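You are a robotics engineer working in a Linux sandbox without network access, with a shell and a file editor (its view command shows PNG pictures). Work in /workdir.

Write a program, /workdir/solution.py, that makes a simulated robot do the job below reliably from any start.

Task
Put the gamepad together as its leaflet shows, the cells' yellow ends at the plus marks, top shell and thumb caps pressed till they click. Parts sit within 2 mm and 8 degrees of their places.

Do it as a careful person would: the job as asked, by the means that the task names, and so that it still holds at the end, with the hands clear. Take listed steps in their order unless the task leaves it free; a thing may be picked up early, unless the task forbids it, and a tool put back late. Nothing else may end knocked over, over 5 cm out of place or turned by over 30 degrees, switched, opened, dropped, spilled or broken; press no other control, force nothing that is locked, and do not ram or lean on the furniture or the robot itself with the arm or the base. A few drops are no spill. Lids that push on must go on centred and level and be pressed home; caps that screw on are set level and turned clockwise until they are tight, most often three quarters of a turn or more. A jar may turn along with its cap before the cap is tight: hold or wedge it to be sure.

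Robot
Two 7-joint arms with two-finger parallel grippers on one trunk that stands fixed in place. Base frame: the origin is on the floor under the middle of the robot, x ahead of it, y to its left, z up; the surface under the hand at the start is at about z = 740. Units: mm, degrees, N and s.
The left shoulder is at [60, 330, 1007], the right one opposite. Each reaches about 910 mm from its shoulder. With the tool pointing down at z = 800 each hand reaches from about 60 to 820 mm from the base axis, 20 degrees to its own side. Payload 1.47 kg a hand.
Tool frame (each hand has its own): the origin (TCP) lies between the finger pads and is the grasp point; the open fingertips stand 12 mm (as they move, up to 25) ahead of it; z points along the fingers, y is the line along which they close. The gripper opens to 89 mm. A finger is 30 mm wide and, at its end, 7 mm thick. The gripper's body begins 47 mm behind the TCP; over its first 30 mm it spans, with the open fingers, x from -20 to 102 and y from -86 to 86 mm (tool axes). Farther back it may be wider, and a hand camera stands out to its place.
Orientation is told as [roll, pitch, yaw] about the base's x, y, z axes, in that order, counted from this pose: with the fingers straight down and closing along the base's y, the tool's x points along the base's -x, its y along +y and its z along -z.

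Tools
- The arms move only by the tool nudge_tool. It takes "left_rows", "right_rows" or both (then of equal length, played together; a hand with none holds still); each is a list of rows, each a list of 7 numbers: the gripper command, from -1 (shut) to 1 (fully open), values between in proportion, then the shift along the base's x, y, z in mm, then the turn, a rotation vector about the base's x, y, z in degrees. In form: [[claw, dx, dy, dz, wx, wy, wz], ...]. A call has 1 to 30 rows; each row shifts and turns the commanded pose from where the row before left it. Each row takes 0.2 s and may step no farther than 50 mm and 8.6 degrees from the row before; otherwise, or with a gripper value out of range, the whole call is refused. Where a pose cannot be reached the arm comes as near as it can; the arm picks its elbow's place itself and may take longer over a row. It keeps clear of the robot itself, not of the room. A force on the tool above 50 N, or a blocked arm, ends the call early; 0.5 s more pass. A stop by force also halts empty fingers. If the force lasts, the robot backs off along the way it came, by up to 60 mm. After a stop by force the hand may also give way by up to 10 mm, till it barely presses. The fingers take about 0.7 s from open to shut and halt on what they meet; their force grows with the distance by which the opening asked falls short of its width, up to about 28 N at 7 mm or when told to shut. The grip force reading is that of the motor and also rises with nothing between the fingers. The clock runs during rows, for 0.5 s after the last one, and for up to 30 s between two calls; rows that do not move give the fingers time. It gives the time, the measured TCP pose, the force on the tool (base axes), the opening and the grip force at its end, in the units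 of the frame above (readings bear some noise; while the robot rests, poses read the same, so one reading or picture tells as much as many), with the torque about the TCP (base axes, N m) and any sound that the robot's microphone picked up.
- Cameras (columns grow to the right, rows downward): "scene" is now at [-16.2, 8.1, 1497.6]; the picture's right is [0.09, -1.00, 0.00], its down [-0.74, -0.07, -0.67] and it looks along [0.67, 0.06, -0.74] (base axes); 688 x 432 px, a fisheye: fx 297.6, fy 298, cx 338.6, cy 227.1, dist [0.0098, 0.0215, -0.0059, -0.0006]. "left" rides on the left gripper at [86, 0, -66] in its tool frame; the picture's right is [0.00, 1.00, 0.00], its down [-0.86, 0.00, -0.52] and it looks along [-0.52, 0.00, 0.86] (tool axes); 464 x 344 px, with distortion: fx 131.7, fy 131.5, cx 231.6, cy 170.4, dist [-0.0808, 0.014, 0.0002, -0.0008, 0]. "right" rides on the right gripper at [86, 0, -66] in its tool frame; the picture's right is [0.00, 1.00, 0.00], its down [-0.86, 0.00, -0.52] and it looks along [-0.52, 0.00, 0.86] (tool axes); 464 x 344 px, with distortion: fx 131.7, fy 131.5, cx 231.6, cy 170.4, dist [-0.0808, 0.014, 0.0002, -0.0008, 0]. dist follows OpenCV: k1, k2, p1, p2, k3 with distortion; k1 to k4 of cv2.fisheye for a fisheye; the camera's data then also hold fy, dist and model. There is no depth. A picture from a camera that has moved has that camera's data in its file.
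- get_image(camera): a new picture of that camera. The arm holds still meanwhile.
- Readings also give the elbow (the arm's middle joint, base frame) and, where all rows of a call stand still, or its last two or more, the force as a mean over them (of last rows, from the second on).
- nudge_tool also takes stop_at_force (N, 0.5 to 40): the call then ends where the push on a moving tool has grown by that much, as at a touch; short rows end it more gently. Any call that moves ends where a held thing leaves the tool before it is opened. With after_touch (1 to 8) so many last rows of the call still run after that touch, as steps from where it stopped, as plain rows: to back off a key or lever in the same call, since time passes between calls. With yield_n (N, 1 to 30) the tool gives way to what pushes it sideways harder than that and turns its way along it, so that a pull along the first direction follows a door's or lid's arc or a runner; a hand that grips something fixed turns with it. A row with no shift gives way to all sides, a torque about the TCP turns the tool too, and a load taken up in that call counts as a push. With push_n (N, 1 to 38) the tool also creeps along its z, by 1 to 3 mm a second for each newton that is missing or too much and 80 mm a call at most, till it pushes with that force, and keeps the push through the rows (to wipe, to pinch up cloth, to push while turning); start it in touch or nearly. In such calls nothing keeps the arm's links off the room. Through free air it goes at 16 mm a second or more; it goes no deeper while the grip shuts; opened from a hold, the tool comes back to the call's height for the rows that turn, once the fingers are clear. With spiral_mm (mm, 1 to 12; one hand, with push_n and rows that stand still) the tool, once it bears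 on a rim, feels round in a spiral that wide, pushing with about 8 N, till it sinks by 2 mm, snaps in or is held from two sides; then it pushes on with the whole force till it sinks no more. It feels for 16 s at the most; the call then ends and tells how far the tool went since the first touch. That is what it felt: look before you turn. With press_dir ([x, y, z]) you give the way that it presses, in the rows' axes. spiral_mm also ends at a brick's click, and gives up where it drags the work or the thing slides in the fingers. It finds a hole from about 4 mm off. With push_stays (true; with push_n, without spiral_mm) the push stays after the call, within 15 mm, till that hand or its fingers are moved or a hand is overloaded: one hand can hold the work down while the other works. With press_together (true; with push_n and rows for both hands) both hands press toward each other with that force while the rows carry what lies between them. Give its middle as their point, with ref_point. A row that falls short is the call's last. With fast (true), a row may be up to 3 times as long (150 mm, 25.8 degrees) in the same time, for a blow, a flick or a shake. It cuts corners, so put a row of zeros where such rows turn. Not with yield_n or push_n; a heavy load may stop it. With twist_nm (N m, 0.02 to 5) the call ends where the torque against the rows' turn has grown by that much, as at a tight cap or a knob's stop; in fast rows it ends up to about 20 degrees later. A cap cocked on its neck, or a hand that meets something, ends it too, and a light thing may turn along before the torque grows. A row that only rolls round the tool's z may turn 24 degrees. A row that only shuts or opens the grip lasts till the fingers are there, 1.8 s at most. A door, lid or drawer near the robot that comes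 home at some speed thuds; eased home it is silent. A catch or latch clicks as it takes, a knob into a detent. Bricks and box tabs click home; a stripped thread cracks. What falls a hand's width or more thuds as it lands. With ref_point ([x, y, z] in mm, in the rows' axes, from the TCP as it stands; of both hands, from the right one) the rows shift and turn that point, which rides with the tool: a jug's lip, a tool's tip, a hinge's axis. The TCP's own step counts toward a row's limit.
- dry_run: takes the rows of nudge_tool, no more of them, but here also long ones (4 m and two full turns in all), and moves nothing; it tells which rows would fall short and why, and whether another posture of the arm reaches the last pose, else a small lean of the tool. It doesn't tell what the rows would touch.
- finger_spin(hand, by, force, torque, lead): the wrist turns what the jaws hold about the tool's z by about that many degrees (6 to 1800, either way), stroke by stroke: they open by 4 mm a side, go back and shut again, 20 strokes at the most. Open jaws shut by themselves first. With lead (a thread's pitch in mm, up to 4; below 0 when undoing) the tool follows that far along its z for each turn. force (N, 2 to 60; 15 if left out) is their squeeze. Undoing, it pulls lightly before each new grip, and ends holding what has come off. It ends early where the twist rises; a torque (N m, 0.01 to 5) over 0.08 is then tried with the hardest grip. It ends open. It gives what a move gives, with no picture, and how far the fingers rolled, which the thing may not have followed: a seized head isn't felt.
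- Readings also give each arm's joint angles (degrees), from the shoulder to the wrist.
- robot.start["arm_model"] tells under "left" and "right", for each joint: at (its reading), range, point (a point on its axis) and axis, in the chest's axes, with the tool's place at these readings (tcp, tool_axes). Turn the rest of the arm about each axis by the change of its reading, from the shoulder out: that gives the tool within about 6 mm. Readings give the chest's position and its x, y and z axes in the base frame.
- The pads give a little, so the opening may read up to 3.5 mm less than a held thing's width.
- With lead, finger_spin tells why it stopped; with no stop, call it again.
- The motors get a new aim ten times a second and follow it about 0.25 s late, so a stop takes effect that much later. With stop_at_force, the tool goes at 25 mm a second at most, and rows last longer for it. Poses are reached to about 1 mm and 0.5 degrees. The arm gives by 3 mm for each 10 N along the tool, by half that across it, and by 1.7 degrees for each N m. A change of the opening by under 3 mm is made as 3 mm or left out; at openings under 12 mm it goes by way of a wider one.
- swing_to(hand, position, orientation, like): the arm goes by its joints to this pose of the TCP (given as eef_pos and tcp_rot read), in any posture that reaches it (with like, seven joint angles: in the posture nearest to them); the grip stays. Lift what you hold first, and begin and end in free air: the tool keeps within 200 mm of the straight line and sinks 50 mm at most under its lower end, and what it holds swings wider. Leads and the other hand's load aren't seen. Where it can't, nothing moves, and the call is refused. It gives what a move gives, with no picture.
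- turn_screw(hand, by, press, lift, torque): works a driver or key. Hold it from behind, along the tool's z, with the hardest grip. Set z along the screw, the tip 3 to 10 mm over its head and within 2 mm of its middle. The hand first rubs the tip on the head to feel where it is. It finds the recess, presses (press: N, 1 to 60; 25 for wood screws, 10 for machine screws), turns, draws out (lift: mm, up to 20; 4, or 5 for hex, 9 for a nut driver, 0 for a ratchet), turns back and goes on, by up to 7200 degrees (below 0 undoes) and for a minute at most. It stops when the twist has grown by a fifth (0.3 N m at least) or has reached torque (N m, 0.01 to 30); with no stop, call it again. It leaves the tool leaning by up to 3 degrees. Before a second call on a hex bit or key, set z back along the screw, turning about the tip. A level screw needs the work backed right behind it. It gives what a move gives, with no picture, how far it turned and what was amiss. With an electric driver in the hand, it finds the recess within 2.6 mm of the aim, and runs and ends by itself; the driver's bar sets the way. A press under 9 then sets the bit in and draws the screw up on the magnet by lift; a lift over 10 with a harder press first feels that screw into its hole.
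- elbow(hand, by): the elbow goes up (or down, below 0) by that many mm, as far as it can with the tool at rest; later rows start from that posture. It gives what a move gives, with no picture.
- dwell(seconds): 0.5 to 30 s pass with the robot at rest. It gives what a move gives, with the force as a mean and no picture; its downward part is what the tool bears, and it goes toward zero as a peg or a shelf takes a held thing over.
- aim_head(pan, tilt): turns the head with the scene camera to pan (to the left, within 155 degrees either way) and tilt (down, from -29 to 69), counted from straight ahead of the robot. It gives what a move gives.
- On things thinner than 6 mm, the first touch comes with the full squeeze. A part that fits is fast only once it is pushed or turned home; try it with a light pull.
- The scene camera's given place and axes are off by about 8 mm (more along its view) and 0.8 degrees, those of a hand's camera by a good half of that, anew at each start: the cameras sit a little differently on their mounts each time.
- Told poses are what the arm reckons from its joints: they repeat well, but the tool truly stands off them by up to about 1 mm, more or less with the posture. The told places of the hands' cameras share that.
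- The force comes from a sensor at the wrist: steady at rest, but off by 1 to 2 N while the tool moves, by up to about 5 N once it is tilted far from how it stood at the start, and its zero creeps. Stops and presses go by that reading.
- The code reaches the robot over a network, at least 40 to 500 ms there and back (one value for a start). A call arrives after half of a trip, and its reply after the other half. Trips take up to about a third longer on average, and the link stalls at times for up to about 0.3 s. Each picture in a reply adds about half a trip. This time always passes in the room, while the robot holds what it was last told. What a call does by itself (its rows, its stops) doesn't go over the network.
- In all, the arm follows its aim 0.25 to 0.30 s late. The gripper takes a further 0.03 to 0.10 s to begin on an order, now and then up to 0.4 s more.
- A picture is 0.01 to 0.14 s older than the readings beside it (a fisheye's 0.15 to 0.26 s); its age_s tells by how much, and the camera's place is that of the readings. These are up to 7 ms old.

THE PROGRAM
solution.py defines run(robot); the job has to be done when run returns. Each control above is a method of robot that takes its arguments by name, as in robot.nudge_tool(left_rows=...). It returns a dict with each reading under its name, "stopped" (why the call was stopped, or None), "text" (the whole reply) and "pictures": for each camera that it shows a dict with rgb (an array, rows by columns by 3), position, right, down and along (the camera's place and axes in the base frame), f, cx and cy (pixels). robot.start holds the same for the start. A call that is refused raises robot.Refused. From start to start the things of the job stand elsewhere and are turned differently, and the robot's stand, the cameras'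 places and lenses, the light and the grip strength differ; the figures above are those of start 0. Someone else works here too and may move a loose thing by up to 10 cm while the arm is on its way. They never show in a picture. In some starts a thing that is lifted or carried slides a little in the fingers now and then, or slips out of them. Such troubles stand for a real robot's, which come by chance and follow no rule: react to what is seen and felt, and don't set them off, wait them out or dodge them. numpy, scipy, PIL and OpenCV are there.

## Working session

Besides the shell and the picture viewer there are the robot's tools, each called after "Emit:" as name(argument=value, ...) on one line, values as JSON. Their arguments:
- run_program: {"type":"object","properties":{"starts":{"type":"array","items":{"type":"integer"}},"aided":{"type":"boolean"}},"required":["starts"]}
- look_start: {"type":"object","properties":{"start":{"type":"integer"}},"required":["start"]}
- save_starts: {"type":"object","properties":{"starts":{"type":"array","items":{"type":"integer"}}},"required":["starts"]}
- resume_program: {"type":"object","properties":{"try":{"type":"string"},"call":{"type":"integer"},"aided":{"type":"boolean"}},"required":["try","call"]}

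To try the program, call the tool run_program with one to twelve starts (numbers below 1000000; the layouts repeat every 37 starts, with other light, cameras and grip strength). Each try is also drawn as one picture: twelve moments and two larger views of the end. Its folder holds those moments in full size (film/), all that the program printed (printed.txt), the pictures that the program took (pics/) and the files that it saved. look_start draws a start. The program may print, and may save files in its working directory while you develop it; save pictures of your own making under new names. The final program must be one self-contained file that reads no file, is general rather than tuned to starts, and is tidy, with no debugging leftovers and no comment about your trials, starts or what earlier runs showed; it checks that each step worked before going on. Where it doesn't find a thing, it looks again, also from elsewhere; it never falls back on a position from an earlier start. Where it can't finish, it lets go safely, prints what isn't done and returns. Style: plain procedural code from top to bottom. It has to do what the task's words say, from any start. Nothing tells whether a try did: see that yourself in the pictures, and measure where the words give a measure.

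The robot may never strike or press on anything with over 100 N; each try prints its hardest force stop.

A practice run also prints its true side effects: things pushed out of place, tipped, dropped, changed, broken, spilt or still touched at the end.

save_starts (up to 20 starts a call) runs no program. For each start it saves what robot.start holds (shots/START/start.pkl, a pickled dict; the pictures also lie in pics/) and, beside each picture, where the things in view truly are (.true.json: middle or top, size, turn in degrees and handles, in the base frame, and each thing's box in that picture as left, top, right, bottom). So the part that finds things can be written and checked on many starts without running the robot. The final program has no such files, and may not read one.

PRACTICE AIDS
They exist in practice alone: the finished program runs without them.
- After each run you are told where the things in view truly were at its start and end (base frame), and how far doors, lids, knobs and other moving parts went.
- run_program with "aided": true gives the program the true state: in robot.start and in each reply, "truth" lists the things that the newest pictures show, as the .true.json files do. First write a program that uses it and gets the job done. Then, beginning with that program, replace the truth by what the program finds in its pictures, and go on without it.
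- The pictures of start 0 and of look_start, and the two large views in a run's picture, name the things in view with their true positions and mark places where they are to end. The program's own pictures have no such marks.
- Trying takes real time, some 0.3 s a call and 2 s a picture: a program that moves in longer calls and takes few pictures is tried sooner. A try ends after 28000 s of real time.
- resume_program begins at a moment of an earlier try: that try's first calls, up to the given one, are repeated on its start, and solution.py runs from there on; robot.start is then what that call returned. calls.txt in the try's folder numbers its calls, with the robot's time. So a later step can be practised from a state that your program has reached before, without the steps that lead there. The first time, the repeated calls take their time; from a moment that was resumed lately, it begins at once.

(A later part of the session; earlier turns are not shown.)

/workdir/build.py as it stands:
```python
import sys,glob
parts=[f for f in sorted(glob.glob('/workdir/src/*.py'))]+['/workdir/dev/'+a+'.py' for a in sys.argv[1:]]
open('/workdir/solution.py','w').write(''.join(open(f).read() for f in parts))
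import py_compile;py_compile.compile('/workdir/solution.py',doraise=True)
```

```bash
cd /workdir && cat src/30_vision.py src/35_search.py
```

```text
# ---------------------------------------------------------------- drawing and fitting
# A body is a dict: mesh, pose, hand (None, or the hand in whose frame the pose is) and
# pivot (the frame, within the body, along and about whose axes a fit moves it).
# A view is a dict: hand, image, tool (pose), camera (lens, mount and blur, shared by views).

FINE = 3            # drawn points per pixel, each way
CLEAR_ROWS = 228    # rows below this one show the gripper's links and body
PATCH = 8


def new_camera(picture, mount):
    lens = np.array([[picture["f"], 0, picture["cx"]], [0, picture["fy"], picture["cy"]], [0, 0, 1]])
    dist = np.array(picture["dist"], float)
    height, width = picture["rgb"].shape[:2]
    grid = np.dstack(np.meshgrid(np.arange(width), np.arange(height))).astype(np.float32)
    rays = cv2.undistortPointsIter(grid.reshape(-1, 1, 2), lens, dist, None, None, (1, 30, 0))
    rays = cv2.resize(rays.reshape(height, width, 2), None, fx=FINE, fy=FINE)
    return dict(lens=lens, dist=dist, mount=mount, blur=0.8, width=width,
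                ray_x=rays[..., 0].copy(), ray_y=rays[..., 1].copy())


def project(camera, points):
    """Pixels of points given in the camera's frame."""
    k1, k2, p1, p2, k3 = camera["dist"]
    depth = np.maximum(points[..., 2], 1.0)
    x, y = points[..., 0] / depth, points[..., 1] / depth
    r2 = np.minimum(x * x + y * y, 9.0)
    scale = 1 + r2 * (k1 + r2 * (k2 + r2 * k3))
    bent = np.stack([x * scale + 2 * p1 * x * y + p2 * (r2 + 2 * x * x),
                     y * scale + 2 * p2 * x * y + p1 * (r2 + 2 * y * y)], -1)
    return bent * np.diag(camera["lens"])[:2] + camera["lens"][:2, 2]


def balanced(rgb):
    """Scale the colours so that the bench's pale surfaces read about 1."""
    pixels = rgb[:CLEAR_ROWS:3, ::3].reshape(-1, 3).astype(np.float32)
    level = pixels.min(1)
    pale = pixels[(level >= np.percentile(level, 80)) & (level <= np.percentile(level, 95))]
    return rgb.astype(np.float32) / np.maximum(np.median(pale, 0), 1)


def seen_pose(view, body):
    """The body's pose in the camera's frame."""
    in_tool = body["pose"] if body["hand"] else inv(view["tool"]) @ body["pose"]
    return inv(view["camera"]["mount"]) @ in_tool


def openness(view, body):
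    """1 for a body in the open, 0 for one close under the hand."""
    return float(np.interp(norm(carry(view["camera"]["mount"], seen_pose(view, body)[:3, 3])), (65, 85), (0, 1)))


def window(view, bodies, scale):
    """The part of the picture that holds these bodies, as left, top, right, bottom."""
    points = np.vstack([carry(seen_pose(view, body), body["mesh"]["points"]) for body in bodies])
    pixels = project(view["camera"], points[points[:, 2] > 10])
    if not len(pixels):
        return None
    low = np.maximum(pixels.min(0) - 8 * scale, 0) // scale * scale
    high = np.minimum(pixels.max(0) + 8 * scale, (view["camera"]["width"], CLEAR_ROWS)) // scale * scale
    return (*low.astype(int), *high.astype(int)) if (high - low).min() >= PATCH * scale else None


def draw(view, bodies, box):
    """Colour, nearness (1 / depth) and body number of every drawn point in the box."""
    left, top, right, bottom = (FINE * edge for edge in box)
    camera = view["camera"]
    ray_x, ray_y = camera["ray_x"][top:bottom, left:right], camera["ray_y"][top:bottom, left:right]
    near = np.zeros(ray_x.shape, np.float32)
    face_at = np.zeros(ray_x.shape, np.int32)
    colours, owners = [np.zeros((1, 3), np.float32)], [[-1]]
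    for number, body in enumerate(bodies):
        shape, pose = body["mesh"], seen_pose(view, body)
        points, normals = carry(pose, shape["points"]), shape["normals"] @ pose[:3, :3].T
        offsets = (normals * points[shape["first"]]).sum(1)
        pixels = np.clip((project(camera, points) + 0.5) * FINE - 0.5 - (left, top), -9999, 9999)
        low = np.maximum(np.minimum.reduceat(pixels, shape["first"]), 0).astype(int)
        high = np.minimum(np.maximum.reduceat(pixels, shape["first"]) + 2, near.shape[::-1]).astype(int)
        ahead = np.maximum.reduceat(points[:, 2], shape["first"]) > 15
        shown = (offsets < -0.5) & (high > low).all(1) & ahead
        pixels, base = np.round(pixels * 16).astype(np.int32), sum(map(len, colours))
        for face in np.flatnonzero(shown):
            (x0, y0), (x1, y1) = low[face], high[face]
            mask = np.zeros((y1 - y0, x1 - x0), np.uint8)
            corner = np.int32((16 * x0, 16 * y0))
            cv2.fillPoly(mask, [pixels[a:b] - corner for a, b in shape["spans"][face]], 1, shift=4)
            a, b, c = (normals[face] / offsets[face]).tolist()
            here = a * ray_x[y0:y1, x0:x1] + b * ray_y[y0:y1, x0:x1] + c
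            mask = (here > near[y0:y1, x0:x1]) & mask.view(bool)
            np.copyto(near[y0:y1, x0:x1], here, where=mask)
            np.copyto(face_at[y0:y1, x0:x1], base + face, where=mask)
        up = normals @ (view["tool"] @ camera["mount"])[2, :3]
        # Close under the hand, polished metal mirrors the dark gripper.
        sheen = 0.27 + 0.73 * openness(view, body)
        colours.append(shape["colours"] * np.float32((0.6 + 0.4 * up) * sheen ** shape["polished"])[:, None])
        owners.append([number] * len(up))
    colours = np.vstack(colours)
    bare = view["image"][box[1]:box[3], box[0]:box[2]][face_at[1::FINE, 1::FINE] == 0]
    colours[0] = np.median(bare, 0) if len(bare) else 1
    return colours[face_at], near, np.concatenate(owners)[face_at]


def softened(image, view, scale):
    sigma = view["camera"]["blur"] if scale == 1 else 0.8
    return cv2.GaussianBlur(image, (0, 0), sigma).reshape(*image.shape[:2], -1)


def shrunk(image, by):
    return cv2.resize(image, (image.shape[1] // by, image.shape[0] // by), interpolation=cv2.INTER_AREA)


def slopes(view, bodies, box, scale, drawing, motions):
    """How the drawn picture changes with each motion: (body number or None for the camera, axis)."""
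    colour, near, owner = drawing
    camera, step = view["camera"], FINE * scale
    result = np.zeros((near.shape[0] // step, near.shape[1] // step, 3, len(motions)), np.float32)
    for across, (down, right) in enumerate(((0, 1), (1, 0))):
        jump = colour[down:, right:] - colour[:len(near) - down, :near.shape[1] - right]
        rows, cols = np.nonzero(jump[..., 1])
        jump = jump[rows, cols]
        later = near[rows + down, cols + right] > near[rows, cols]
        rows, cols = rows + down * later, cols + right * later
        at = (rows + FINE * box[1], cols + FINE * box[0])
        points = np.c_[camera["ray_x"][at], camera["ray_y"][at], np.ones(len(rows))] / near[rows, cols, None]
        start, flow = project(camera, points)[:, across], np.zeros((len(rows), len(motions)), np.float32)
        pull = np.stack([project(camera, points + 0.1 * axis)[:, across] - start for axis in np.eye(3)], 1) / 0.1
        for column, (number, axis) in enumerate(motions):
            pose = np.eye(4) if number is None else seen_pose(view, bodies[number]) @ bodies[number]["pivot"]
            along = pose[:3, axis % 3]
            shift = along if axis < 3 else np.radians(np.cross(along, points - pose[:3, 3]))
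            flow[:, column] = (pull * shift).sum(1) * (-1 if number is None else owner[rows, cols] == number)
        change = jump[:, :, None] * flow[:, None, :] * (-1 / (step * scale))
        np.add.at(result, (rows // step, cols // step), change)
    return softened(result.reshape(*result.shape[:2], -1), view, scale).reshape(result.shape)


def patches(image, keep=None):
    cut = np.lib.stride_tricks.sliding_window_view(image, (PATCH, PATCH), (0, 1))[::PATCH // 2, ::PATCH // 2]
    return cut if keep is None else cut[keep].reshape(-1, *cut.shape[2:-2], PATCH * PATCH)


def compare(view, bodies, subjects, motions, scale):
    """Set the drawing against the picture, patch by patch, each with a gain and offset of its own.

    Gives the normal equations for the motions, and how well the subjects' edges agree (0 to 1).
    """
    box = window(view, bodies[:subjects], scale)
    nothing = np.zeros((len(motions),) * 2), np.zeros(len(motions)), 0.0
    if box is None:
        return nothing
    drawing = draw(view, bodies, box)
    model = softened(shrunk(drawing[0], FINE * scale), view, scale)
    image = view["image"][box[1]:box[3], box[0]:box[2]]
    if scale > 1:
        image = softened(shrunk(image, scale), view, scale)
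    slope = slopes(view, bodies, box, scale, drawing, motions)
    cover = shrunk(np.float32((drawing[2] >= 0) & (drawing[2] < subjects)), FINE * scale)
    keep = ((patches(np.abs(slope).max((2, 3)))[..., 2:-2, 2:-2].max((2, 3)) > 0.004 / scale)
            & (patches(cover).mean((2, 3)) > 0.1))
    if keep.sum() < 3:
        return nothing
    model, image, slope = patches(model, keep), patches(image, keep), patches(slope, keep)
    expected = np.clip(image.mean((1, 2)) / model.mean((1, 2)), 0.4, 1.5)[:, None, None]
    model, image, slope = (part - part.mean(-1, keepdims=True) for part in (model, image, slope))
    stiffness = 0.05
    power = (model * model).sum(-1, keepdims=True) + stiffness
    gain = ((model * image).sum(-1, keepdims=True) + stiffness * expected) / power
    gain = np.maximum(gain, 0.15)
    miss = image - gain * model
    slope = gain[..., None] * (slope - model[:, :, None] * ((slope @ model[..., None]) / power[..., None]))
    weight = 1 / (0.02 ** 2 + (miss * miss).mean((1, 2))) / 60
    slope = np.moveaxis(slope, 2, 1).reshape(len(weight), len(motions), -1)
    normal = np.tensordot(weight, slope @ slope.transpose(0, 2, 1), 1)
    force = weight @ (slope @ miss.reshape(len(weight), -1, 1))[..., 0]
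    strength = (model * model).sum((1, 2))
    match = (model * image).sum((1, 2)) / np.sqrt(strength * ((image * image).sum((1, 2)) + 0.1 * strength + 1e-6))
    return normal, force, float(np.average(match, weights=np.sqrt(strength) + 1e-6))


def fit(views, loose, scenery=(), scales=(2, 1), mount=None):
    """Move the loose bodies, given as (body, six spreads in mm and degrees), onto the pictures.

    With mount (six spreads), the camera's place on the hand is fitted too.
    Gives the agreement, from 0 to 1.
    """
    bodies = [body for body, _ in loose] + list(scenery)
    spreads = [(number, spread) for number, (_, spread) in enumerate(loose)] + [(None, mount or ())]
    motions = [(number, axis) for number, spread in spreads for axis in np.flatnonzero(spread)]
    prior = np.diag([1 / value ** 2 for _, spread in spreads for value in spread if value])
    travelled, agreement = np.zeros(len(motions)), 0.0
    for scale in scales:
        for _ in range(8):
            parts = [compare(view, bodies + view["fingers"], len(loose), motions, scale) for view in views]
            normal, force, agreement = (sum(values) for values in zip(*parts))
            step = np.linalg.solve(normal + prior, force - prior @ travelled)
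            travelled += step
            for number, _ in spreads:
                change = np.zeros(6)
                for value, (owner, axis) in zip(step, motions):
                    change[axis] += value * (owner == number)
                change = frame(change[:3], turn=change[3:])
                if number is None:
                    views[0]["camera"]["mount"] = views[0]["camera"]["mount"] @ change
                else:
                    body = bodies[number]
                    body["pose"] = body["pose"] @ body["pivot"] @ change @ inv(body["pivot"])
            if np.abs(step).max() < 0.06 * scale ** 2:
                break
    return agreement / len(views)


# ---------------------------------------------------------------- finding a thing in a picture

def tints(rgb):
    """Colour as two ratios and a weaker brightness, so that shade matters little."""
    red, green, blue = np.moveaxis(np.log(rgb + np.float32(0.08)), -1, 0)
    return np.dstack([red - green, blue - (red + green) / 2, (red + green + blue) / 5])


def from_above(view, middle, half, cell):
    """The picture laid onto a level plane round this point, with x along its columns and y along its rows."""
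    steps = np.arange(-half, half + 1) * cell
    ground = np.dstack([*np.meshgrid(steps, steps), np.zeros((len(steps),) * 2)]) + middle
    eye = view["tool"] @ view["camera"]["mount"]
    pixels = np.float32(project(view["camera"], carry(inv(eye), ground)))
    blur = 0.4 * cell * view["camera"]["lens"][0, 0] / (eye[2, 3] - middle[2])
    image = cv2.GaussianBlur(view["image"][:CLEAR_ROWS], (0, 0), blur)
    inside = ((pixels > 0) & (pixels < image.shape[1::-1])).all(2)
    return cv2.remap(image, pixels, None, cv2.INTER_LINEAR, borderMode=cv2.BORDER_REPLICATE), inside, ground


def top_view(thing, cell):
    """The thing's colours and height, seen from straight above."""
    shape, half = thing["mesh"], int(thing["radius"] / cell) + 4
    canvas = np.zeros((FINE * (2 * half + 1),) * 2 + (4,), np.float32)
    pixels = np.int32(np.round(16 * ((shape["points"][:, :2] / cell + half + 0.5) * FINE - 0.5)))
    heights = np.maximum.reduceat(shape["points"][:, 2], shape["first"])
    for face in np.argsort(heights):
        if shape["normals"][face, 2] > 0.05:
            cv2.fillPoly(canvas, [pixels[a:b] for a, b in shape["spans"][face]],
                         (*shape["colours"][face].tolist(), heights[face]), shift=4)
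    return canvas


def heights(things, points):
    """The height of these things, or else of the table, at and just round these points."""
    result = np.full(points.shape[:-1], TABLE)
    for thing in things:
        canvas = cv2.dilate(top_view(thing, 1.0)[..., 3], np.ones((3 * FINE, 3 * FINE)))
        at = np.clip(carry(inv(thing["pose"]), points) * FINE + len(canvas) / 2, 0, len(canvas) - 1).astype(int)
        top = canvas[at[..., 1], at[..., 0]]
        result = np.maximum(result, (top + thing["pose"][2, 3]) * (top > 0))
    return result


def candidates(view, thing, level, allowed):
    """Scores and poses at which the thing's top view explains the picture better than a plain ground."""
    cell = max(thing["radius"] / 16, 2.0)
    canvas = top_view(thing, cell)
    height = canvas[..., 3][canvas[..., 3] > 0].mean()
    canvas[..., 3] = canvas[..., 3] > 0
    eye = (view["tool"] @ view["camera"]["mount"])[:3, 3]
    sweep = eye[2] - level
    image, inside, ground = from_above(view, (*eye[:2], level + height), int((sweep + thing["radius"]) / cell), cell)
    image = tints(image)
    image = np.dstack([image, (image ** 2).sum(2)])
    yaws, scores = np.arange(0, thing["period"] or 1, 10), []
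    for yaw in yaws:
        turn = cv2.getRotationMatrix2D(((len(canvas) - 1) / 2,) * 2, -float(yaw), 1)
        turned = cv2.GaussianBlur(shrunk(cv2.warpAffine(canvas, turn, canvas.shape[:2]), FINE), (0, 0), 0.6)
        colour, cover = tints(turned[..., :3] / (turned[..., 3:] + 1e-4)), turned[..., 3] ** 2
        ring = np.float32(cv2.dilate(cover, np.ones((5, 5))) > 0.5) * (cover < 0.05)
        cover, ring = cover / cover.sum(), ring / ring.sum()
        within, around = (cv2.filter2D(image, -1, weights) for weights in (cover, ring))
        plain, mean = around[..., :3], np.tensordot(cover, colour, 2)
        power = within[..., 3] + (cover * (colour ** 2).sum(2)).sum()
        miss = power - 2 * sum(cv2.filter2D(image[..., i], -1, cover * colour[..., i]) for i in range(3))
        contrast = power - 2 * (plain * (within[..., :3] + mean - plain)).sum(2)
        clutter = around[..., 3] - (plain ** 2).sum(2)
        scores.append((1 - (miss + 0.5 * clutter) / (contrast + 0.5 * clutter + 0.01)) * inside)
    scores = np.array(scores) * allowed(ground) * (np.linalg.norm(ground[..., :2] - eye[:2], axis=2) < sweep)
    found = []
    while len(found) < 8 and scores.max() > 0.35:
        turn, row, column = np.unravel_index(scores.argmax(), scores.shape)
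        found.append((scores.max(), frame((*ground[row, column, :2], level), yaws[turn])))
        near = np.linalg.norm(ground - ground[row, column], axis=2) < 4 + thing["radius"]
        alike = np.abs(wrap(yaws - yaws[turn], thing["period"] or 360)) < 50
        scores[:, near] *= 0.95 * ~alike[:, None]
    return found


def likeness(view, thing, others=()):
    """How well the thing's colours match the picture where it is taken to be, from 0 to 1."""
    box = window(view, [thing], 1)
    if box is None:
        return 0.0
    colour, _, owner = draw(view, [thing, *others, *view["fingers"]], box)
    shade = 0.55 + 0.45 * openness(view, thing)
    colour[owner == 0] *= shade
    model = tints(softened(shrunk(colour, FINE), view, 1))
    image = tints(view["image"][box[1]:box[3], box[0]:box[2]])
    cover = shrunk(np.float32(owner == 0), FINE) > 0.5
    ring = (cv2.dilate(np.uint8(cover), np.ones((7, 7))) > 0) & ~cover
    if cover.sum() < 20:
        return 0.0
    plain = np.median(image[ring], 0)
    model, image = model[cover] - plain, image[cover] - plain
    return float(1 - ((model - image) ** 2).mean() / ((model ** 2).mean() + (image ** 2).mean() + 0.03))


def judge(views, thing, spreads, others=(), scales=(2, 1)):
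    """Fit the thing to the pictures and score it by its edges and, in the last picture, by its colours."""
    spreads = (*spreads[:5], spreads[5] * bool(thing["period"]))
    agreement = fit(views, [(thing, spreads)], others, scales)
    thing["score"] = agreement * max(likeness(views[-1], thing, others), 0) ** 2
    return thing["score"] / thing["least"]
```

```bash
cd /workdir && cat dev/hooks.py dev/res.py dev/sm.py dev/ed.py dev/lib.py; ls; ls runs 2>/dev/null | tail -20
```

```text
# ================= dev hooks
import pickle, time as _time
np.set_printoptions(precision=2, suppress=True, linewidth=200)
_N=[0];_T0=_time.time();_LOG=open('log.txt','w');_QUIET=[0]
def note(*a): print(*a,file=_LOG,flush=True)
def P(pose): return f"[{pose[0,3]:.1f} {pose[1,3]:.1f} {pose[2,3]:.1f} | {lean_and_yaw(pose)[0][0]:.1f} {lean_and_yaw(pose)[0][1]:.1f} {lean_and_yaw(pose)[1]:.1f}]"
def _pv(v): return dict(hand=v['hand'],pic=v['n'],tool=v['tool'],mount=v['camera']['mount'].copy(),width=v['width'])
_fit=fit
def fit(views,loose,scenery=(),scales=(2,1),mount=None):
    k=dict(scales=scales,mount=mount)
    if _QUIET[0]: return _fit(views,loose,scenery,**k)
    b0=[b['pose'].copy() for b,_ in loose]
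    pk=lambda b:dict(kind=b.get('kind'),pose=b['pose'].copy(),hand=b['hand'],pivot=b['pivot'].copy())
    rec=dict(views=[_pv(v) for v in views],loose=[(pk(b),s) for b,s in loose],scenery=[pk(b) for b in scenery],k=k)
    a=_fit(views,loose,scenery,**k);_N[0]+=1
    pickle.dump(rec,open(f'fit{_N[0]:03d}.pkl','wb'))
    note(f"   fit{_N[0]:03d} {a:.2f}",*[f"{b.get('kind')}{' held' if b['hand'] else ''} {P(b['pose'])} d{np.r_[(inv(p@b['pivot'])@b['pose']@b['pivot'])[:3,3],turn_of(inv(p@b['pivot'])@b['pose']@b['pivot'])].round(1).tolist()}" for (b,_),p in zip(loose,b0)])
    return a
_judge=judge
def judge(views,thing,*a,**k):
    r=_judge(views,thing,*a,**k)
    if not _QUIET[0]: note(f'      JUDGE {r:.2f}')
    return r
_search=search
def search(rig,views,model,level):
    _QUIET[0]=1;t=best_first(_search(rig,views,model,level));_QUIET[0]=0
    if _RIVAL[0] or (model['quarters'] and not t): return t
    note('   SEARCH',model['kind']+' q%d'%model['quarters']*bool(model['quarters']),[v['n'] for v in views],*([P(t[0]['pose']),len(t),round(t[0]['score']/t[0]['least'],2)] if t else ['none']));return t
_RIVAL=[0];_mistaken=mistaken
def mistaken(rig,view,part):
    _RIVAL[0]=1;r=_mistaken(rig,view,part);_RIVAL[0]=0
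    note('   RIVALS',r,[(t['kind'],*t['pose'][:2,3].round().tolist()) for t in view['others']]);return r
_look=look
def look(rig,hand):
    v=_look(rig,hand);v['n']=_CALLS[0];v['width']=opening(rig,hand);v['truth']=_LAST.get('truth')
    pickle.dump(dict(pic=_LAST['pic'],truth=v['truth'],view=_pv(v)),open(f'pic{_CALLS[0]:03d}.pkl','wb'));return v
_order=order;_LAST={};_CALLS=[0]
def order(rig,control,**k):
    r=_order(rig,control,**k);_CALLS[0]+=1
    if control=='get_image':
        _LAST['pic']=r['pictures'][k['camera']];_LAST['truth']=r.get('truth');return r
    h='left' if 'left_rows' in k or k.get('hand')=='left' else 'right'
    opt={a:b for a,b in k.items() if 'rows' not in a};heard=[l for l in r.get('text','').split('\n') if l.startswith('heard')]
    rows=k.get(h+'_rows',[])
    if (opt and control=='nudge_tool') or r.get('stopped') or heard or (len(rows)==1 and not any(rows[0][1:])):
        note(f"  c{_CALLS[0]} {P(hand_pose(rig,h))} F{r[h+'_wrist_force']} w{opening(rig,h)}",opt or '',*heard,(r.get('stopped') or '').replace('the force on the tool changed by as much as was asked; the commanded pose now lies on the row\'s line, as far along as the tool got','touch')[:200])
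    return r
def dump(rig):
    pickle.dump(dict(claw=rig.claw,aim=rig.aim,zero=rig.zero,working=rig.working,spare=rig.spare,survey=[_pv(v) for v in rig.survey],mount={h:c['mount'] for h,c in rig.camera.items()},built={n:(b['kind'],b['pose']) for n,b in rig.built.items()}),open(f'state{_CALLS[0]:03d}.pkl','wb'))
_put_in=put_in
def put_in(rig,kind,host,place):
    name=[n for n,*_ in STEPS if n not in rig.built][0]
    note('STEP',name,'call',_CALLS[0],'t',rig.reading['time_s'],'real',round(_time.time()-_T0));dump(rig)
    r=_put_in(rig,kind,host,place)
    if r is None: note('FAILED',name)
    return r
def restore(robot,run,call):
    import glob
    run=glob.glob(f'/workdir/runs/{run}*')[0]
    s=pickle.load(open(f'{run}/state{call:03d}.pkl','rb'));_CALLS[0]=call
    rig=SimpleNamespace(robot=robot,reading=robot.start,claw=s['claw'],camera={},built={},aim=s['aim'],zero=s['zero'],working=s['working'],clicked=False,survey=[],knocks=0,spare=s.get('spare') or (s['built']['fixture'][1][0,3]-150,s['built']['fixture'][1][1,3],TABLE))
    for v in s['survey']:
        p=pickle.load(open(f"{run}/pic{v['pic']:03d}.pkl",'rb'))['pic'];h=v['hand']
        if h not in rig.camera: rig.camera[h]=new_camera(p,s['mount'][h])
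        rig.survey.append(dict(hand=h,image=balanced(p['rgb']),tool=v['tool'],camera=rig.camera[h],fingers=[],n=v['pic'],width=v['width']))
    for n,(k,pose) in s['built'].items(): rig.built[n]=new_thing(k,pose)
    return rig
def go_on(rig,count=99):
    for name,kind,host,place in [s for s in STEPS if s[0] not in rig.built][:count]:
        part=put_in(rig,kind,rig.built[host],frame(place))
        if part is None: break
        rig.built[name]=part
    look_down(rig,rig.working,rig.built['lower shell']['pose'][:3,3],170,20)
# usage: sm.py runprefix  - one line per step that was not plain
import sys,glob,re
for run in [r for a in sys.argv[1:] for r in sorted(glob.glob(f'/workdir/runs/{a}*'))]:
    t=open(run+'/log.txt').read();print('==',run.split('/')[-1],open(run+'/printed.txt').read().strip()[-150:],re.findall(r' t ([\d.]+) real (\d+)',t)[-1:])
    plain=[]
    for blk in t.split('STEP ')[1:]:
        L=blk.split('\n');name,call=re.match(r'(.*) call (\d+)',L[0]).groups();o=[];ns=0
        for l in L[1:]:
            l=l.strip()
            if l.startswith('TOUCH'): o.append('t'+l.split()[-2])
            elif l.startswith('PROBE'): o.append('p'+l.split()[1])
            elif l.startswith(('FAILED','NOTE')): o.append(re.sub(r'\s+',' ',l))
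            elif l.startswith('SEARCH') and l.split('[')[1].count(',')==0:
                ns+=1
                if ns>1: o.append('s'+l.split()[-1])
            elif l.startswith('SEATED False'): o.append('NOLIFT')
            elif l.startswith('SEATED True False'): o.append('NOSEAT')
            elif 'left the tool' in l: o.append('DROP'+l.split(' F[')[0].split('|')[0])
            elif 'heard' in l: o.append(l.split('heard:')[1].split()[0].upper())
            elif 'stopped' in l and 'touch' not in l: o.append('STOP('+l.split('hand):')[-1][:50]+')')
        if len(o)==2 and o[0][0]=='t' and o[1][0]=='p': plain.append(f'{o[0][1:]}/{o[1][1:]}')
        else: print(f' {name} c{call}:',' '.join(o)[:500])
    print(' plain',*plain)
def sub(f,a,b):
    f='/workdir/src/'+f if '/' not in f else f
    s=open(f).read();assert s.count(a)==1,(f,a,s.count(a));open(f,'w').write(s.replace(a,b))
import sys,glob,os,pickle,time
for _f in sorted(glob.glob('/workdir/src/*.py')): exec(compile(open(_f).read(),_f,'exec'))
np.set_printoptions(precision=2, suppress=True, linewidth=200)
def load(f): return pickle.load(open(f,'rb'))
def P(pose): return f"[{pose[0,3]:.2f} {pose[1,3]:.2f} {pose[2,3]:.2f} | {lean_and_yaw(pose)[0][0]:.2f} {lean_and_yaw(pose)[0][1]:.2f} {lean_and_yaw(pose)[1]:.2f}]"
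_C={}
def mkview(v,cams=None,run=None):
    if isinstance(v['pic'],int):
        d=load(f"{run}/pic{v['pic']:03d}.pkl");v=dict(v,pic=d['pic'],truth=d['truth'],n=v['pic'])
    h=v['hand'];w=v['width']
    if h not in _C: _C[h]=new_camera(v['pic'],v['mount'])
    cam=dict(_C[h],mount=v['mount'].copy()) if cams is None else cams.setdefault(h,dict(_C[h],mount=v['mount'].copy()))
    return dict(hand=h,image=balanced(v['pic']['rgb']),tool=v['tool'],camera=cam,fingers=fingers_at(h,w),width=w,pic=v['pic'],truth=v.get('truth'),n=v.get('n'))
def fingers_at(h,w): return [dict(mesh=FINGER,hand=h,pose=frame(yaw=y)@frame((0,w/2,-tip_drop(w)))) for y in(0,180)]
def mkthing(b): return dict(new_thing(b['kind'],b['pose'].copy()),hand=b['hand'],pivot=b['pivot'])
def loadfit(f):
    r=load(f);cams={}
    return [mkview(v,cams,os.path.dirname(f)) for v in r['views']],[(mkthing(b),s) for b,s in r['loose']],[mkthing(b) for b in r['scenery'] if b['kind']],r['k']
def overlay(view,bodies,n=1):
    box=window(view,bodies[:n],1)
    if box is None: return []
    col,near,own=draw(view,bodies+view['fingers'],box)
    im=cv2.resize(view['image'][box[1]:box[3],box[0]:box[2]],None,fx=3,fy=3,interpolation=cv2.INTER_CUBIC)
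    g=lambda x:(255*np.clip(x/1.25,0,1)**.65).astype('u1')[...,::-1].copy()
    e=np.zeros(own.shape,bool);e[:,1:]|=np.abs(col[:,1:,1]-col[:,:-1,1])>.03;e[1:]|=np.abs(col[1:,:,1]-col[:-1,:,1])>.03
    a=g(im);b=a.copy();b[e]=(b[e]*.4+np.array([255,0,255])*.6)
    return [a[::-1,::-1],b[::-1,::-1]]
def tile(ims,nc,w,h):
    T=[]
    for im in ims:
        s=min(w/im.shape[1],h/im.shape[0]);im=cv2.resize(im,None,fx=s,fy=s,interpolation=cv2.INTER_AREA if s<1 else cv2.INTER_CUBIC)
        t=np.zeros((h,w,3),'u1');t[:im.shape[0],:im.shape[1]]=im[:h,:w];T.append(t)
    while len(T)%nc:T.append(T[0]*0)
    return np.vstack([np.hstack(T[i:i+nc]) for i in range(0,len(T),nc)])
__pycache__
build.py
dev
pics
runs
shots
solution.py
src
start0
020_start17
020_start21
020_start25
020_start30
020_start4
021_start17
022_start17
023_start17
024_start41
024_start50
024_start54
024_start62
025_start41
025_start50
025_start54
025_start62
026_start41
026_start50
026_start54
026_start62
```

```bash
cd /workdir && python3 build.py hooks; df -h /workdir | tail -1; du -sh runs
```

```text
/dev/vda        252G  3.0G   79G   4% /
1.6G	runs
```

Emit:
run_program(starts=[50,62,5,6], aided=true)

```text
start 50: the program ran to its end; ended at 825 s after 420 calls; force stops 0; side effects: none; picture: runs/027_start50/film.png
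truly, at the start (base frame, mm): rumble motor middle [671.0, 193.0, 754.0], turned -108.0 degrees; battery cell middle [598.0, 189.0, 749.0], turned -108.0 degrees; rumble motor middle [655.0, 143.0, 754.0], turned -108.0 degrees; battery cell middle [560.0, 201.0, 749.0], turned -108.0 degrees; gamepad board middle [771.0, 153.0, 755.0], turned -113.0 degrees; plug-in stick module middle [650.0, -180.0, 756.0], turned -92.0 degrees; plug-in stick module middle [649.0, -234.0, 756.0], turned -92.0 degrees; direction pad middle [528.0, -176.0, 754.0], turned -92.0 degrees; button pad middle [527.0, -230.0, 755.0], turned -92.0 degrees; menu key strip middle [588.0, -205.0, 754.0], turned -92.0 degrees; top shell middle [737.0, -31.0, 751.0], turned 12.0 degrees; green plug middle [541.0, -325.0, 746.0], turned -180.0 degrees; yellow plug middle [584.0, -325.0, 746.0], turned -180.0 degrees; keys tray middle [622.0, -206.0, 744.0], turned -92.0 degrees; red plug middle [627.0, -325.0, 746.0], turned -180.0 degrees; inner parts tray middle [609.0, 185.0, 744.0], turned -108.0 degrees
truly, at the end (base frame, mm): rumble motor middle [555.0, -77.0, 761.0], turned -90.0 degrees; rumble motor middle [554.0, 38.0, 761.0], turned -96.0 degrees; gamepad board middle [597.0, -19.0, 766.0], turned -90.0 degrees; top shell middle [581.0, -19.0, 771.0], turned -90.0 degrees; green plug middle [541.0, -325.0, 746.0], turned -180.0 degrees; yellow plug middle [584.0, -325.0, 746.0], turned -180.0 degrees; red plug middle [627.0, -325.0, 746.0], turned -180.0 degrees; keys tray middle [622.0, -206.0, 744.0], turned -92.0 degrees; blue plug middle [670.0, -325.0, 746.0], turned -180.0 degrees; inner parts tray middle [609.0, 185.0, 744.0], turned -108.0 degrees; lower shell middle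 [581.0, -19.0, 758.0], turned -90.0 degrees; stick jig middle [788.0, -432.0, 785.0], turned -90.0 degrees; board rest middle [770.0, 154.0, 746.0], turned -113.0 degrees
The gamepad is together.

start 62: the program ran to its end; ended at 829 s after 240 calls; force stops 0; side effects: none; picture: runs/027_start62/film.png
truly, at the start (base frame, mm): rumble motor middle [694.0, 120.0, 754.0], turned -95.0 degrees; battery cell middle [624.0, 100.0, 749.0], turned -95.0 degrees; rumble motor middle [690.0, 68.0, 754.0], turned -95.0 degrees; battery cell middle [584.0, 103.0, 749.0], turned -95.0 degrees; speaker middle [658.0, 97.0, 749.0], turned -95.0 degrees; gamepad board middle [783.0, 55.0, 755.0], turned -99.0 degrees; plug-in stick module middle [714.0, -266.0, 756.0], turned -89.0 degrees; plug-in stick module middle [715.0, -320.0, 756.0], turned -89.0 degrees; direction pad middle [592.0, -268.0, 754.0], turned -89.0 degrees; button pad middle [593.0, -322.0, 755.0], turned -89.0 degrees; menu key strip middle [653.0, -294.0, 754.0], turned -89.0 degrees; top shell middle [781.0, -111.0, 751.0], turned -91.0 degrees; red thumb cap middle [778.0, -265.0, 751.0], turned -89.0 degrees; red thumb cap middle [779.0, -317.0, 751.0], turned -89.0 degrees; green plug middle [591.0, -425.0, 746.0], turned -180.0 degrees; yellow plug middle [634.0, -425.0, 746.0], turned -180.0 degrees
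truly, at the end (base frame, mm): battery cell middle [624.0, 100.0, 749.0], turned -95.0 degrees; rumble motor middle [470.0, -129.0, 750.0], turned -97.0 degrees; battery cell middle [584.0, 103.0, 749.0], turned -95.0 degrees; gamepad board middle [783.0, 55.0, 755.0], turned -99.0 degrees; plug-in stick module middle [714.0, -266.0, 756.0], turned -89.0 degrees; plug-in stick module middle [715.0, -320.0, 756.0], turned -89.0 degrees; direction pad middle [592.0, -268.0, 754.0], turned -89.0 degrees; button pad middle [593.0, -322.0, 755.0], turned -89.0 degrees; menu key strip middle [653.0, -294.0, 754.0], turned -89.0 degrees; top shell middle [781.0, -111.0, 751.0], turned -91.0 degrees; red thumb cap middle [778.0, -265.0, 751.0], turned -89.0 degrees; red thumb cap middle [779.0, -317.0, 751.0], turned -89.0 degrees; green plug middle [591.0, -425.0, 746.0], turned -180.0 degrees; yellow plug middle [634.0, -425.0, 746.0], turned -180.0 degrees; red plug middle [677.0, -425.0, 746.0], turned -180.0 degrees; keys tray middle [687.0, -293.0, 744.0], turned -89.0 degrees
Not put in: right motor, left cell, right cell, board, left stick, right stick, direction pad, menu strip, button pad, top shell, left cap, right cap

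start 5: the program ran to its end; ended at 1029 s after 444 calls; force stops 0; side effects: none; picture: runs/027_start5/film.png
truly, at the start (base frame, mm): rumble motor middle [675.0, 70.0, 754.0], turned -115.0 degrees; battery cell middle [602.0, 75.0, 749.0], turned -115.0 degrees; rumble motor middle [652.0, 23.0, 754.0], turned -115.0 degrees; battery cell middle [566.0, 92.0, 749.0], turned -115.0 degrees; speaker middle [633.0, 61.0, 749.0], turned -115.0 degrees; gamepad board middle [765.0, 62.0, 755.0], turned -90.0 degrees; plug-in stick module middle [701.0, -282.0, 756.0], turned -86.0 degrees; plug-in stick module middle [705.0, -336.0, 756.0], turned -86.0 degrees; direction pad middle [579.0, -291.0, 754.0], turned -86.0 degrees; button pad middle [583.0, -345.0, 755.0], turned -86.0 degrees; menu key strip middle [641.0, -314.0, 754.0], turned -86.0 degrees; top shell middle [719.0, -140.0, 751.0], turned 76.0 degrees; green plug middle [541.0, -425.0, 746.0], turned -180.0 degrees; yellow plug middle [584.0, -425.0, 746.0], turned -180.0 degrees; red plug middle [627.0, -425.0, 746.0], turned -180.0 degrees; keys tray middle [675.0, -311.0, 744.0], turned -86.0 degrees
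truly, at the end (base frame, mm): rumble motor middle [555.0, -62.0, 761.0], turned -81.0 degrees; rumble motor middle [554.0, -177.0, 761.0], turned -89.0 degrees; gamepad board middle [597.0, -120.0, 766.0], turned -90.0 degrees; button pad middle [605.0, -169.0, 775.0], turned -89.0 degrees; top shell middle [581.0, -120.0, 771.0], turned -90.0 degrees; green plug middle [541.0, -425.0, 746.0], turned -180.0 degrees; yellow plug middle [584.0, -425.0, 746.0], turned -180.0 degrees; red plug middle [627.0, -425.0, 746.0], turned -180.0 degrees; keys tray middle [675.0, -311.0, 744.0], turned -86.0 degrees; blue plug middle [670.0, -425.0, 746.0], turned -180.0 degrees; lower shell middle [581.0, -120.0, 758.0], turned -90.0 degrees; inner parts tray middle [611.0, 71.0, 744.0], turned -116.0 degrees; stick jig middle [788.0, -532.0, 785.0], turned -90.0 degrees
The gamepad is together.

start 6: the program ran to its end; ended at 886 s after 387 calls; force stops 0; side effects: none; picture: runs/027_start6/film.png
truly, at the start (base frame, mm): rumble motor middle [692.0, 139.0, 754.0], turned -90.0 degrees; battery cell middle [623.0, 113.0, 749.0], turned -90.0 degrees; rumble motor middle [691.0, 87.0, 754.0], turned -90.0 degrees; battery cell middle [583.0, 114.0, 749.0], turned -90.0 degrees; speaker middle [657.0, 113.0, 749.0], turned -90.0 degrees; gamepad board middle [785.0, 138.0, 755.0], turned -91.0 degrees; plug-in stick module middle [674.0, -232.0, 756.0], turned -91.0 degrees; plug-in stick module middle [673.0, -286.0, 756.0], turned -91.0 degrees; direction pad middle [552.0, -231.0, 754.0], turned -91.0 degrees; button pad middle [551.0, -285.0, 755.0], turned -91.0 degrees; menu key strip middle [612.0, -258.0, 754.0], turned -91.0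 degrees; top shell middle [736.0, -95.0, 751.0], turned 31.0 degrees; red thumb cap middle [738.0, -234.0, 751.0], turned -91.0 degrees; red thumb cap middle [737.0, -285.0, 751.0], turned -91.0 degrees; inner parts tray middle [635.0, 113.0, 744.0], turned -90.0 degrees; lower shell middle [580.0, -70.0, 758.0], turned -90.0 degrees
truly, at the end (base frame, mm): rumble motor middle [555.0, -12.0, 761.0], turned -92.0 degrees; rumble motor middle [555.0, -127.0, 761.0], turned -90.0 degrees; gamepad board middle [597.0, -70.0, 766.0], turned -90.0 degrees; top shell middle [581.0, -70.0, 771.0], turned -90.0 degrees; green plug middle [541.0, -375.0, 746.0], turned -180.0 degrees; yellow plug middle [584.0, -375.0, 746.0], turned -180.0 degrees; red plug middle [627.0, -375.0, 746.0], turned -180.0 degrees; keys tray middle [646.0, -259.0, 744.0], turned -91.0 degrees; blue plug middle [670.0, -375.0, 746.0], turned -180.0 degrees; inner parts tray middle [635.0, 113.0, 744.0], turned -90.0 degrees; lower shell middle [581.0, -70.0, 758.0], turned -90.0 degrees; stick jig middle [788.0, -482.0, 785.0], turned -90.0 degrees; board rest middle [784.0, 139.0, 746.0], turned -91.0 degrees
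The gamepad is together.
```

```bash
cd /workdir && python3 dev/sm.py 027
```

```text
== 027_start5 The gamepad is together. [('936.4', '1490')]
 right motor c89: snone snone snone s2.75 s2.22 t3.8 p-1.1
 right cell c139: s1.68 t0.4 p-0.4
 board c161: DROPc171 [690.3 -14.4 814.6  NOSEAT s1.12 s1.49 NOTE laid 0 [766. 62. 752.] s2.0 t3.6 p-0.2
 left stick c207: t2.6 t-1.0 p-0.6
 right stick c229: s1.59 t3.8 t4.7 t4.3 t4.2 t6.5 t4.3 t1.8 p-0.6
 top shell c319: t2.4 p1.8 SNAP p0.4
 left cap c341: t6.0 t6.2 t6.2 t5.9 t6.2 t6.1 t6.1 t6.1 t5.9 t6.1 t6.3 t5.9 t6.1 t6.2 t0.5 p0.6 SNAP p-0.4
 right cap c395: s2.07 t6.9 t6.8 t6.9 t6.9 t6.9 t6.8 t7.1 t6.7 t7.1 t6.9 t1.2 p0.9 SNAP p-1.2
 plain 6.6/0.4 2.9/-0.9 -0.5/-0.3 0.4/-0.7 1.5/0.3 0.9/-0.6
== 027_start50 The gamepad is together. [('768.3', '1343')]
 right motor c89: s2.41 t3.4 p-0.7
 right cell c129: s1.72 t-0.8 p-0.2
 right stick c189: s1.53 t6.6 t5.3 t6.7 t5.2 t6.5 t6.7 t8.8 t8.9 t5.7 t5.6 t5.9 t5.6 t5.7 t5.0 t5.0 t5.8 t5.7 t5.3 NOSEAT s1.51 t2.5 t3.7 t3.5 t3.3 t4.0 t-1.2 p-0.4
 top shell c329: t7.8 t3.9 t4.6 t3.8 p2.1 SNAP p0.7
 left cap c357: t5.1 t-0.5 p1.1 SNAP p-0.0
 right cap c385: s1.99 t7.2 t7.1 t7.2 t1.7 p1.0 SNAP p-0.1
 plain 6.2/0.2 1.2/-0.8 0.1/-0.2 3.6/0.3 -0.2/-0.2 -0.8/-0.3 0.7/0.6 1.5/1.0
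== 027_start6 The gamepad is together. [('817.8', '1272')]
 speaker c51: DROPc63 [582.9 -70.2 785.2  t8.2 NOSEAT s1.4 NOTE laid 0 [431. -70. 740.] s1.72 t6.3 p0.4
 right motor c116: s0.63 s1.92 s2.44 t3.3 p-0.8
 right cell c160: s1.79 t-0.1 p-0.4
 right stick c220: s1.55 t-0.7 p-0.5
 top shell c298: t2.8 p1.7 SNAP p0.6
 left cap c320: t6.2 t6.0 t0.6 p0.6 SNAP p-0.1
 right cap c350: s2.06 t6.3 t6.0 t6.0 t6.0 t0.3 p0.7 SNAP p-0.6
 plain 2.5/-0.7 -0.1/-0.3 9.3/0.2 -0.5/-0.5 1.1/-0.6 -1.2/0.1 1.2/-0.9
== 027_start62 Not put in: right motor, left cell, right cell, board, left stick, right stick, direction pad, menu strip, button pad, top shell, left cap, right cap [('195.6', '306')]
 left motor c71: t5.5 t2.6 p-0.6
 right motor c93: s0.61 s2.17 s1.2 NOLIFT s1.2 NOLIFT s1.45 s0.88 s0.67 s0.6 s1.45 NOTE laid 2 [701. 47. 744.] s2.36 s1.03 s0.88 s0.7 s0.88 NOTE laid 0 [ 481. -120. 740.] s1.0 s1.16 s0.71 s0.71 s1.14 s1.14 NOTE laid 2 [ 459. -123. 740.] s0.85 s0.94 s0.85 s0.63 s1.3 s1.68 s1.98 s0.82 s1.13 snone s1.04 s0.75 s2.14 s0.62 s0.7 s0.9 s0.87 s0.98 s0.77 s1.05 s0.97 s1.07 s1.35 s0.83 s1.37 s1.2 s0.68 s2.2 s1.39 s1.32 s1.33 s1.18 s0.75 s0.89 s1.19 s0.76 s0.89 s1.17 s1.23 NOTE laid 2 [ 460. -123. 740.] s0.91 s1.08 s0.89 s0.
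 plain 6.1/-0.2
```

```bash
cd /workdir && awk '/STEP right motor/,0' runs/027_start62/log.txt | head -70 | cut -c1-260
```

```text
STEP right motor call 93 t 195.6 real 306
   SEARCH motor [6, 8, 10, 13, 15, 17] [695.0 120.0 744.0 | 0.0 0.0 -90.3] 12 2.68
   SEARCH motor [95] none
   SEARCH motor [97] [764.9 44.6 744.0 | 0.0 0.0 -126.2] 1 0.61
   SEARCH motor [99] [689.6 68.5 744.0 | 0.0 0.0 -97.5] 3 2.17
   SEARCH motor [101] [689.8 68.6 744.0 | 0.0 0.0 -94.6] 1 1.2
   fit013 0.26 motor [689.8 68.6 744.0 | 0.0 0.0 -96.8] d[-0.0, 0.1, 0.0, 0.0, 0.0, -2.1]
      JUDGE 0.35
   SEATED False
  c104 [688.5 72.8 801.4 | -7.8 0.6 -94.5] F[-0.3, -0.3, -0.4] w35.7  
   SEARCH motor [107] [689.5 68.6 744.0 | 0.0 0.0 -96.6] 1 1.2
   fit014 0.27 motor [689.6 68.6 744.0 | 0.0 0.0 -97.2] d[-0.1, 0.1, 0.0, 0.0, 0.0, -0.6]
      JUDGE 0.39
   SEATED False
  c110 [689.3 72.5 800.5 | -8.1 0.9 -96.6] F[0.2, -0.2, -0.5] w35.7  
   SEARCH motor [113] [689.9 68.6 744.0 | 0.0 0.0 -97.2] 1 1.45
   SEARCH motor q1 [113] [619.3 79.1 744.0 | 0.0 0.0 -5.2] 4 0.88
   SEARCH motor q1 [113] [583.4 87.1 744.0 | 0.0 0.0 25.0] 3 0.67
   SEARCH motor q1 [113] [622.5 88.8 744.0 | 0.0 0.0 -38.8] 1 0.6
   SEARCH motor q2 [113] [701.3 47.1 744.0 | 0.0 0.0 26.2] 1 1.45
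   RIVALS False [('cell', 585.0, 104.0), ('cell', 624.0, 100.0), ('motor', 690.0, 69.0), ('board', 784.0, 55.0)]
  c115 [701.7 46.4 793.1 | -0.2 -0.1 -153.9] F[0.1, -0.1, -0.9] w30.9 {'stop_at_force': 5} 
  c116 [701.6 46.6 789.7 | -0.2 -0.1 -153.9] F[0.1, -0.5, -0.4] w30.9 {'stop_at_force': 5} 
  c117 [701.7 46.4 789.9 | 0.4 -0.0 -153.9] F[-0.1, -0.3, -0.5] w0.0  
  c118 [701.7 46.4 789.9 | 0.4 -0.0 -153.9] F[0.0, -0.2, -0.4] w3.9  
   NOTE laid 2 [701.  47. 744.]
   SEARCH motor [121] [689.7 68.2 744.0 | 0.0 0.0 -88.1] 2 2.36
   SEARCH motor q1 [121] [700.5 76.1 744.0 | 0.0 0.0 -163.2] 5 1.03
   SEARCH motor q1 [121] [626.1 84.4 744.0 | 0.0 0.0 -44.6] 3 0.88
   SEARCH motor q1 [121] [622.4 83.7 744.0 | 0.0 0.0 27.0] 4 0.7
   SEARCH motor q1 [121] [620.5 87.8 744.0 | 0.0 0.0 -32.9] 2 0.88
   RIVALS False [('cell', 624.0, 100.0), ('cell', 584.0, 103.0), ('board', 784.0, 55.0)]
  c123 [690.0 67.7 793.3 | 0.0 -0.2 91.8] F[0.1, -0.3, -0.5] w30.9 {'stop_at_force': 5} 
  c124 [689.8 67.9 774.9 | 0.0 -0.2 91.8] F[-0.1, -0.4, -0.3] w30.9 {'stop_at_force': 5} 
  c125 [689.9 67.9 775.3 | 0.0 -0.2 91.8] F[0.2, -0.3, -0.4] w19.5  
  c128 [480.3 -120.7 771.5 | -0.2 0.0 90.0] F[0.3, -0.5, -0.4] w19.5 {'stop_at_force': 3} stopped in row 11 (left hand): touch
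  c129 [480.2 -120.7 771.4 | -0.2 0.0 90.0] F[0.3, -0.3, -0.7] w24.3  
   NOTE laid 0 [ 481. -120.  740.]
   SEARCH motor [133] [480.7 -120.2 740.0 | 0.0 0.0 -107.6] 3 1.0
   SEARCH motor q1 [133] [575.8 -51.6 740.0 | 0.0 0.0 23.0] 1 1.16
   SEARCH motor q1 [133] [575.7 -50.8 740.0 | 0.0 0.0 25.1] 1 0.71
   SEARCH motor q1 [133] [575.8 -50.5 740.0 | 0.0 0.0 25.0] 1 0.71
   SEARCH motor q1 [133] [575.8 -50.8 740.0 | 0.0 0.0 24.7] 2 1.14
   SEARCH motor q2 [133] [574.8 -189.9 740.0 | 0.0 0.0 156.9] 2 1.14
   RIVALS False []
  c135 [459.3 -122.8 789.5 | -0.1 0.1 -140.5] F[0.1, 0.1, 0.1] w30.9 {'stop_at_force': 5} 
  c136 [460.0 -122.9 783.9 | -0.1 0.0 -140.5] F[0.3, 0.0, 1.5] w30.9 {'stop_at_force': 5} stopped in row 4 (right hand): touch
  c137 [459.2 -122.7 783.9 | -0.1 0.0 -140.5] F[0.3, 0.0, 0.2] w35.7  
   NOTE laid 2 [ 459. -123.  740.]
   SEARCH motor [140] [480.8 -120.6 740.0 | 0.0 0.0 -97.2] 1 0.85
   SEARCH motor q1 [140] [574.8 -57.8 740.0 | 0.0 0.0 12.6] 1 0.94
   SEARCH motor q1 [140] [574.8 -58.3 740.0 | 0.0 0.0 11.7] 1 0.85
   SEARCH motor q2 [140] [434.7 -127.3 740.0 | 0.0 0.0 170.6] 1 0.63
   SEARCH motor [142] [480.1 -121.4 740.0 | 0.0 0.0 -60.3] 5 1.3
   SEARCH motor q1 [142] [472.5 -127.4 740.0 | 0.0 0.0 -13.9] 3 1.68
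   SEARCH motor q1 [142] [474.3 -125.7 740.0 | 0.0 0.0 34.3] 5 1.98
   SEARCH motor q1 [142] [609.7 -68.0 752.8 | 0.0 0.0 133.5] 2 0.82
   SEARCH motor q1 [142] [473.6 -125.2 740.0 | 0.0 0.0 -55.4] 2 1.13
   SEARCH motor [144] none
   SEARCH motor q1 [144] [576.0 -57.9 740.0 | 0.0 0.0 20.4] 1 1.04
   SEARCH motor q1 [144] [575.9 -56.5 740.0 | 0.0 0.0 21.8] 1 0.75
   SEARCH motor [146] [603.0 -63.3 751.0 | 0.0 0.0 -88.1] 6 2.14
   SEARCH motor q1 [146] [623.5 -104.5 751.0 | 0.0 0.0 -107.0] 1 0.62
   SEARCH motor q1 [146] [602.3 -73.7 752.8 | 0.0 0.0 97.4] 2 0.7
   SEARCH motor q1 [146] [625.0 -119.9 760.4 | 0.0 0.0 -175.4] 2 0.9
   SEARCH motor q2 [146] [423.6 -130.5 740.0 | 0.0 0.0 129.2] 4 0.87
   SEARCH motor [148] [489.8 -115.9 751.0 | 0.0 0.0 -91.3] 6 0.98
   SEARCH motor q1 [148] [495.4 -116.4 751.0 | 0.0 0.0 129.9] 3 0.77
   SEARCH motor q1 [148] [628.5 -113.4 755.1 | 0.0 0.0 109.4] 5 1.05
   SEARCH motor q1 [148] [490.7 -112.2 751.0 | 0.0 0.0 -64.5] 3 0.97
```

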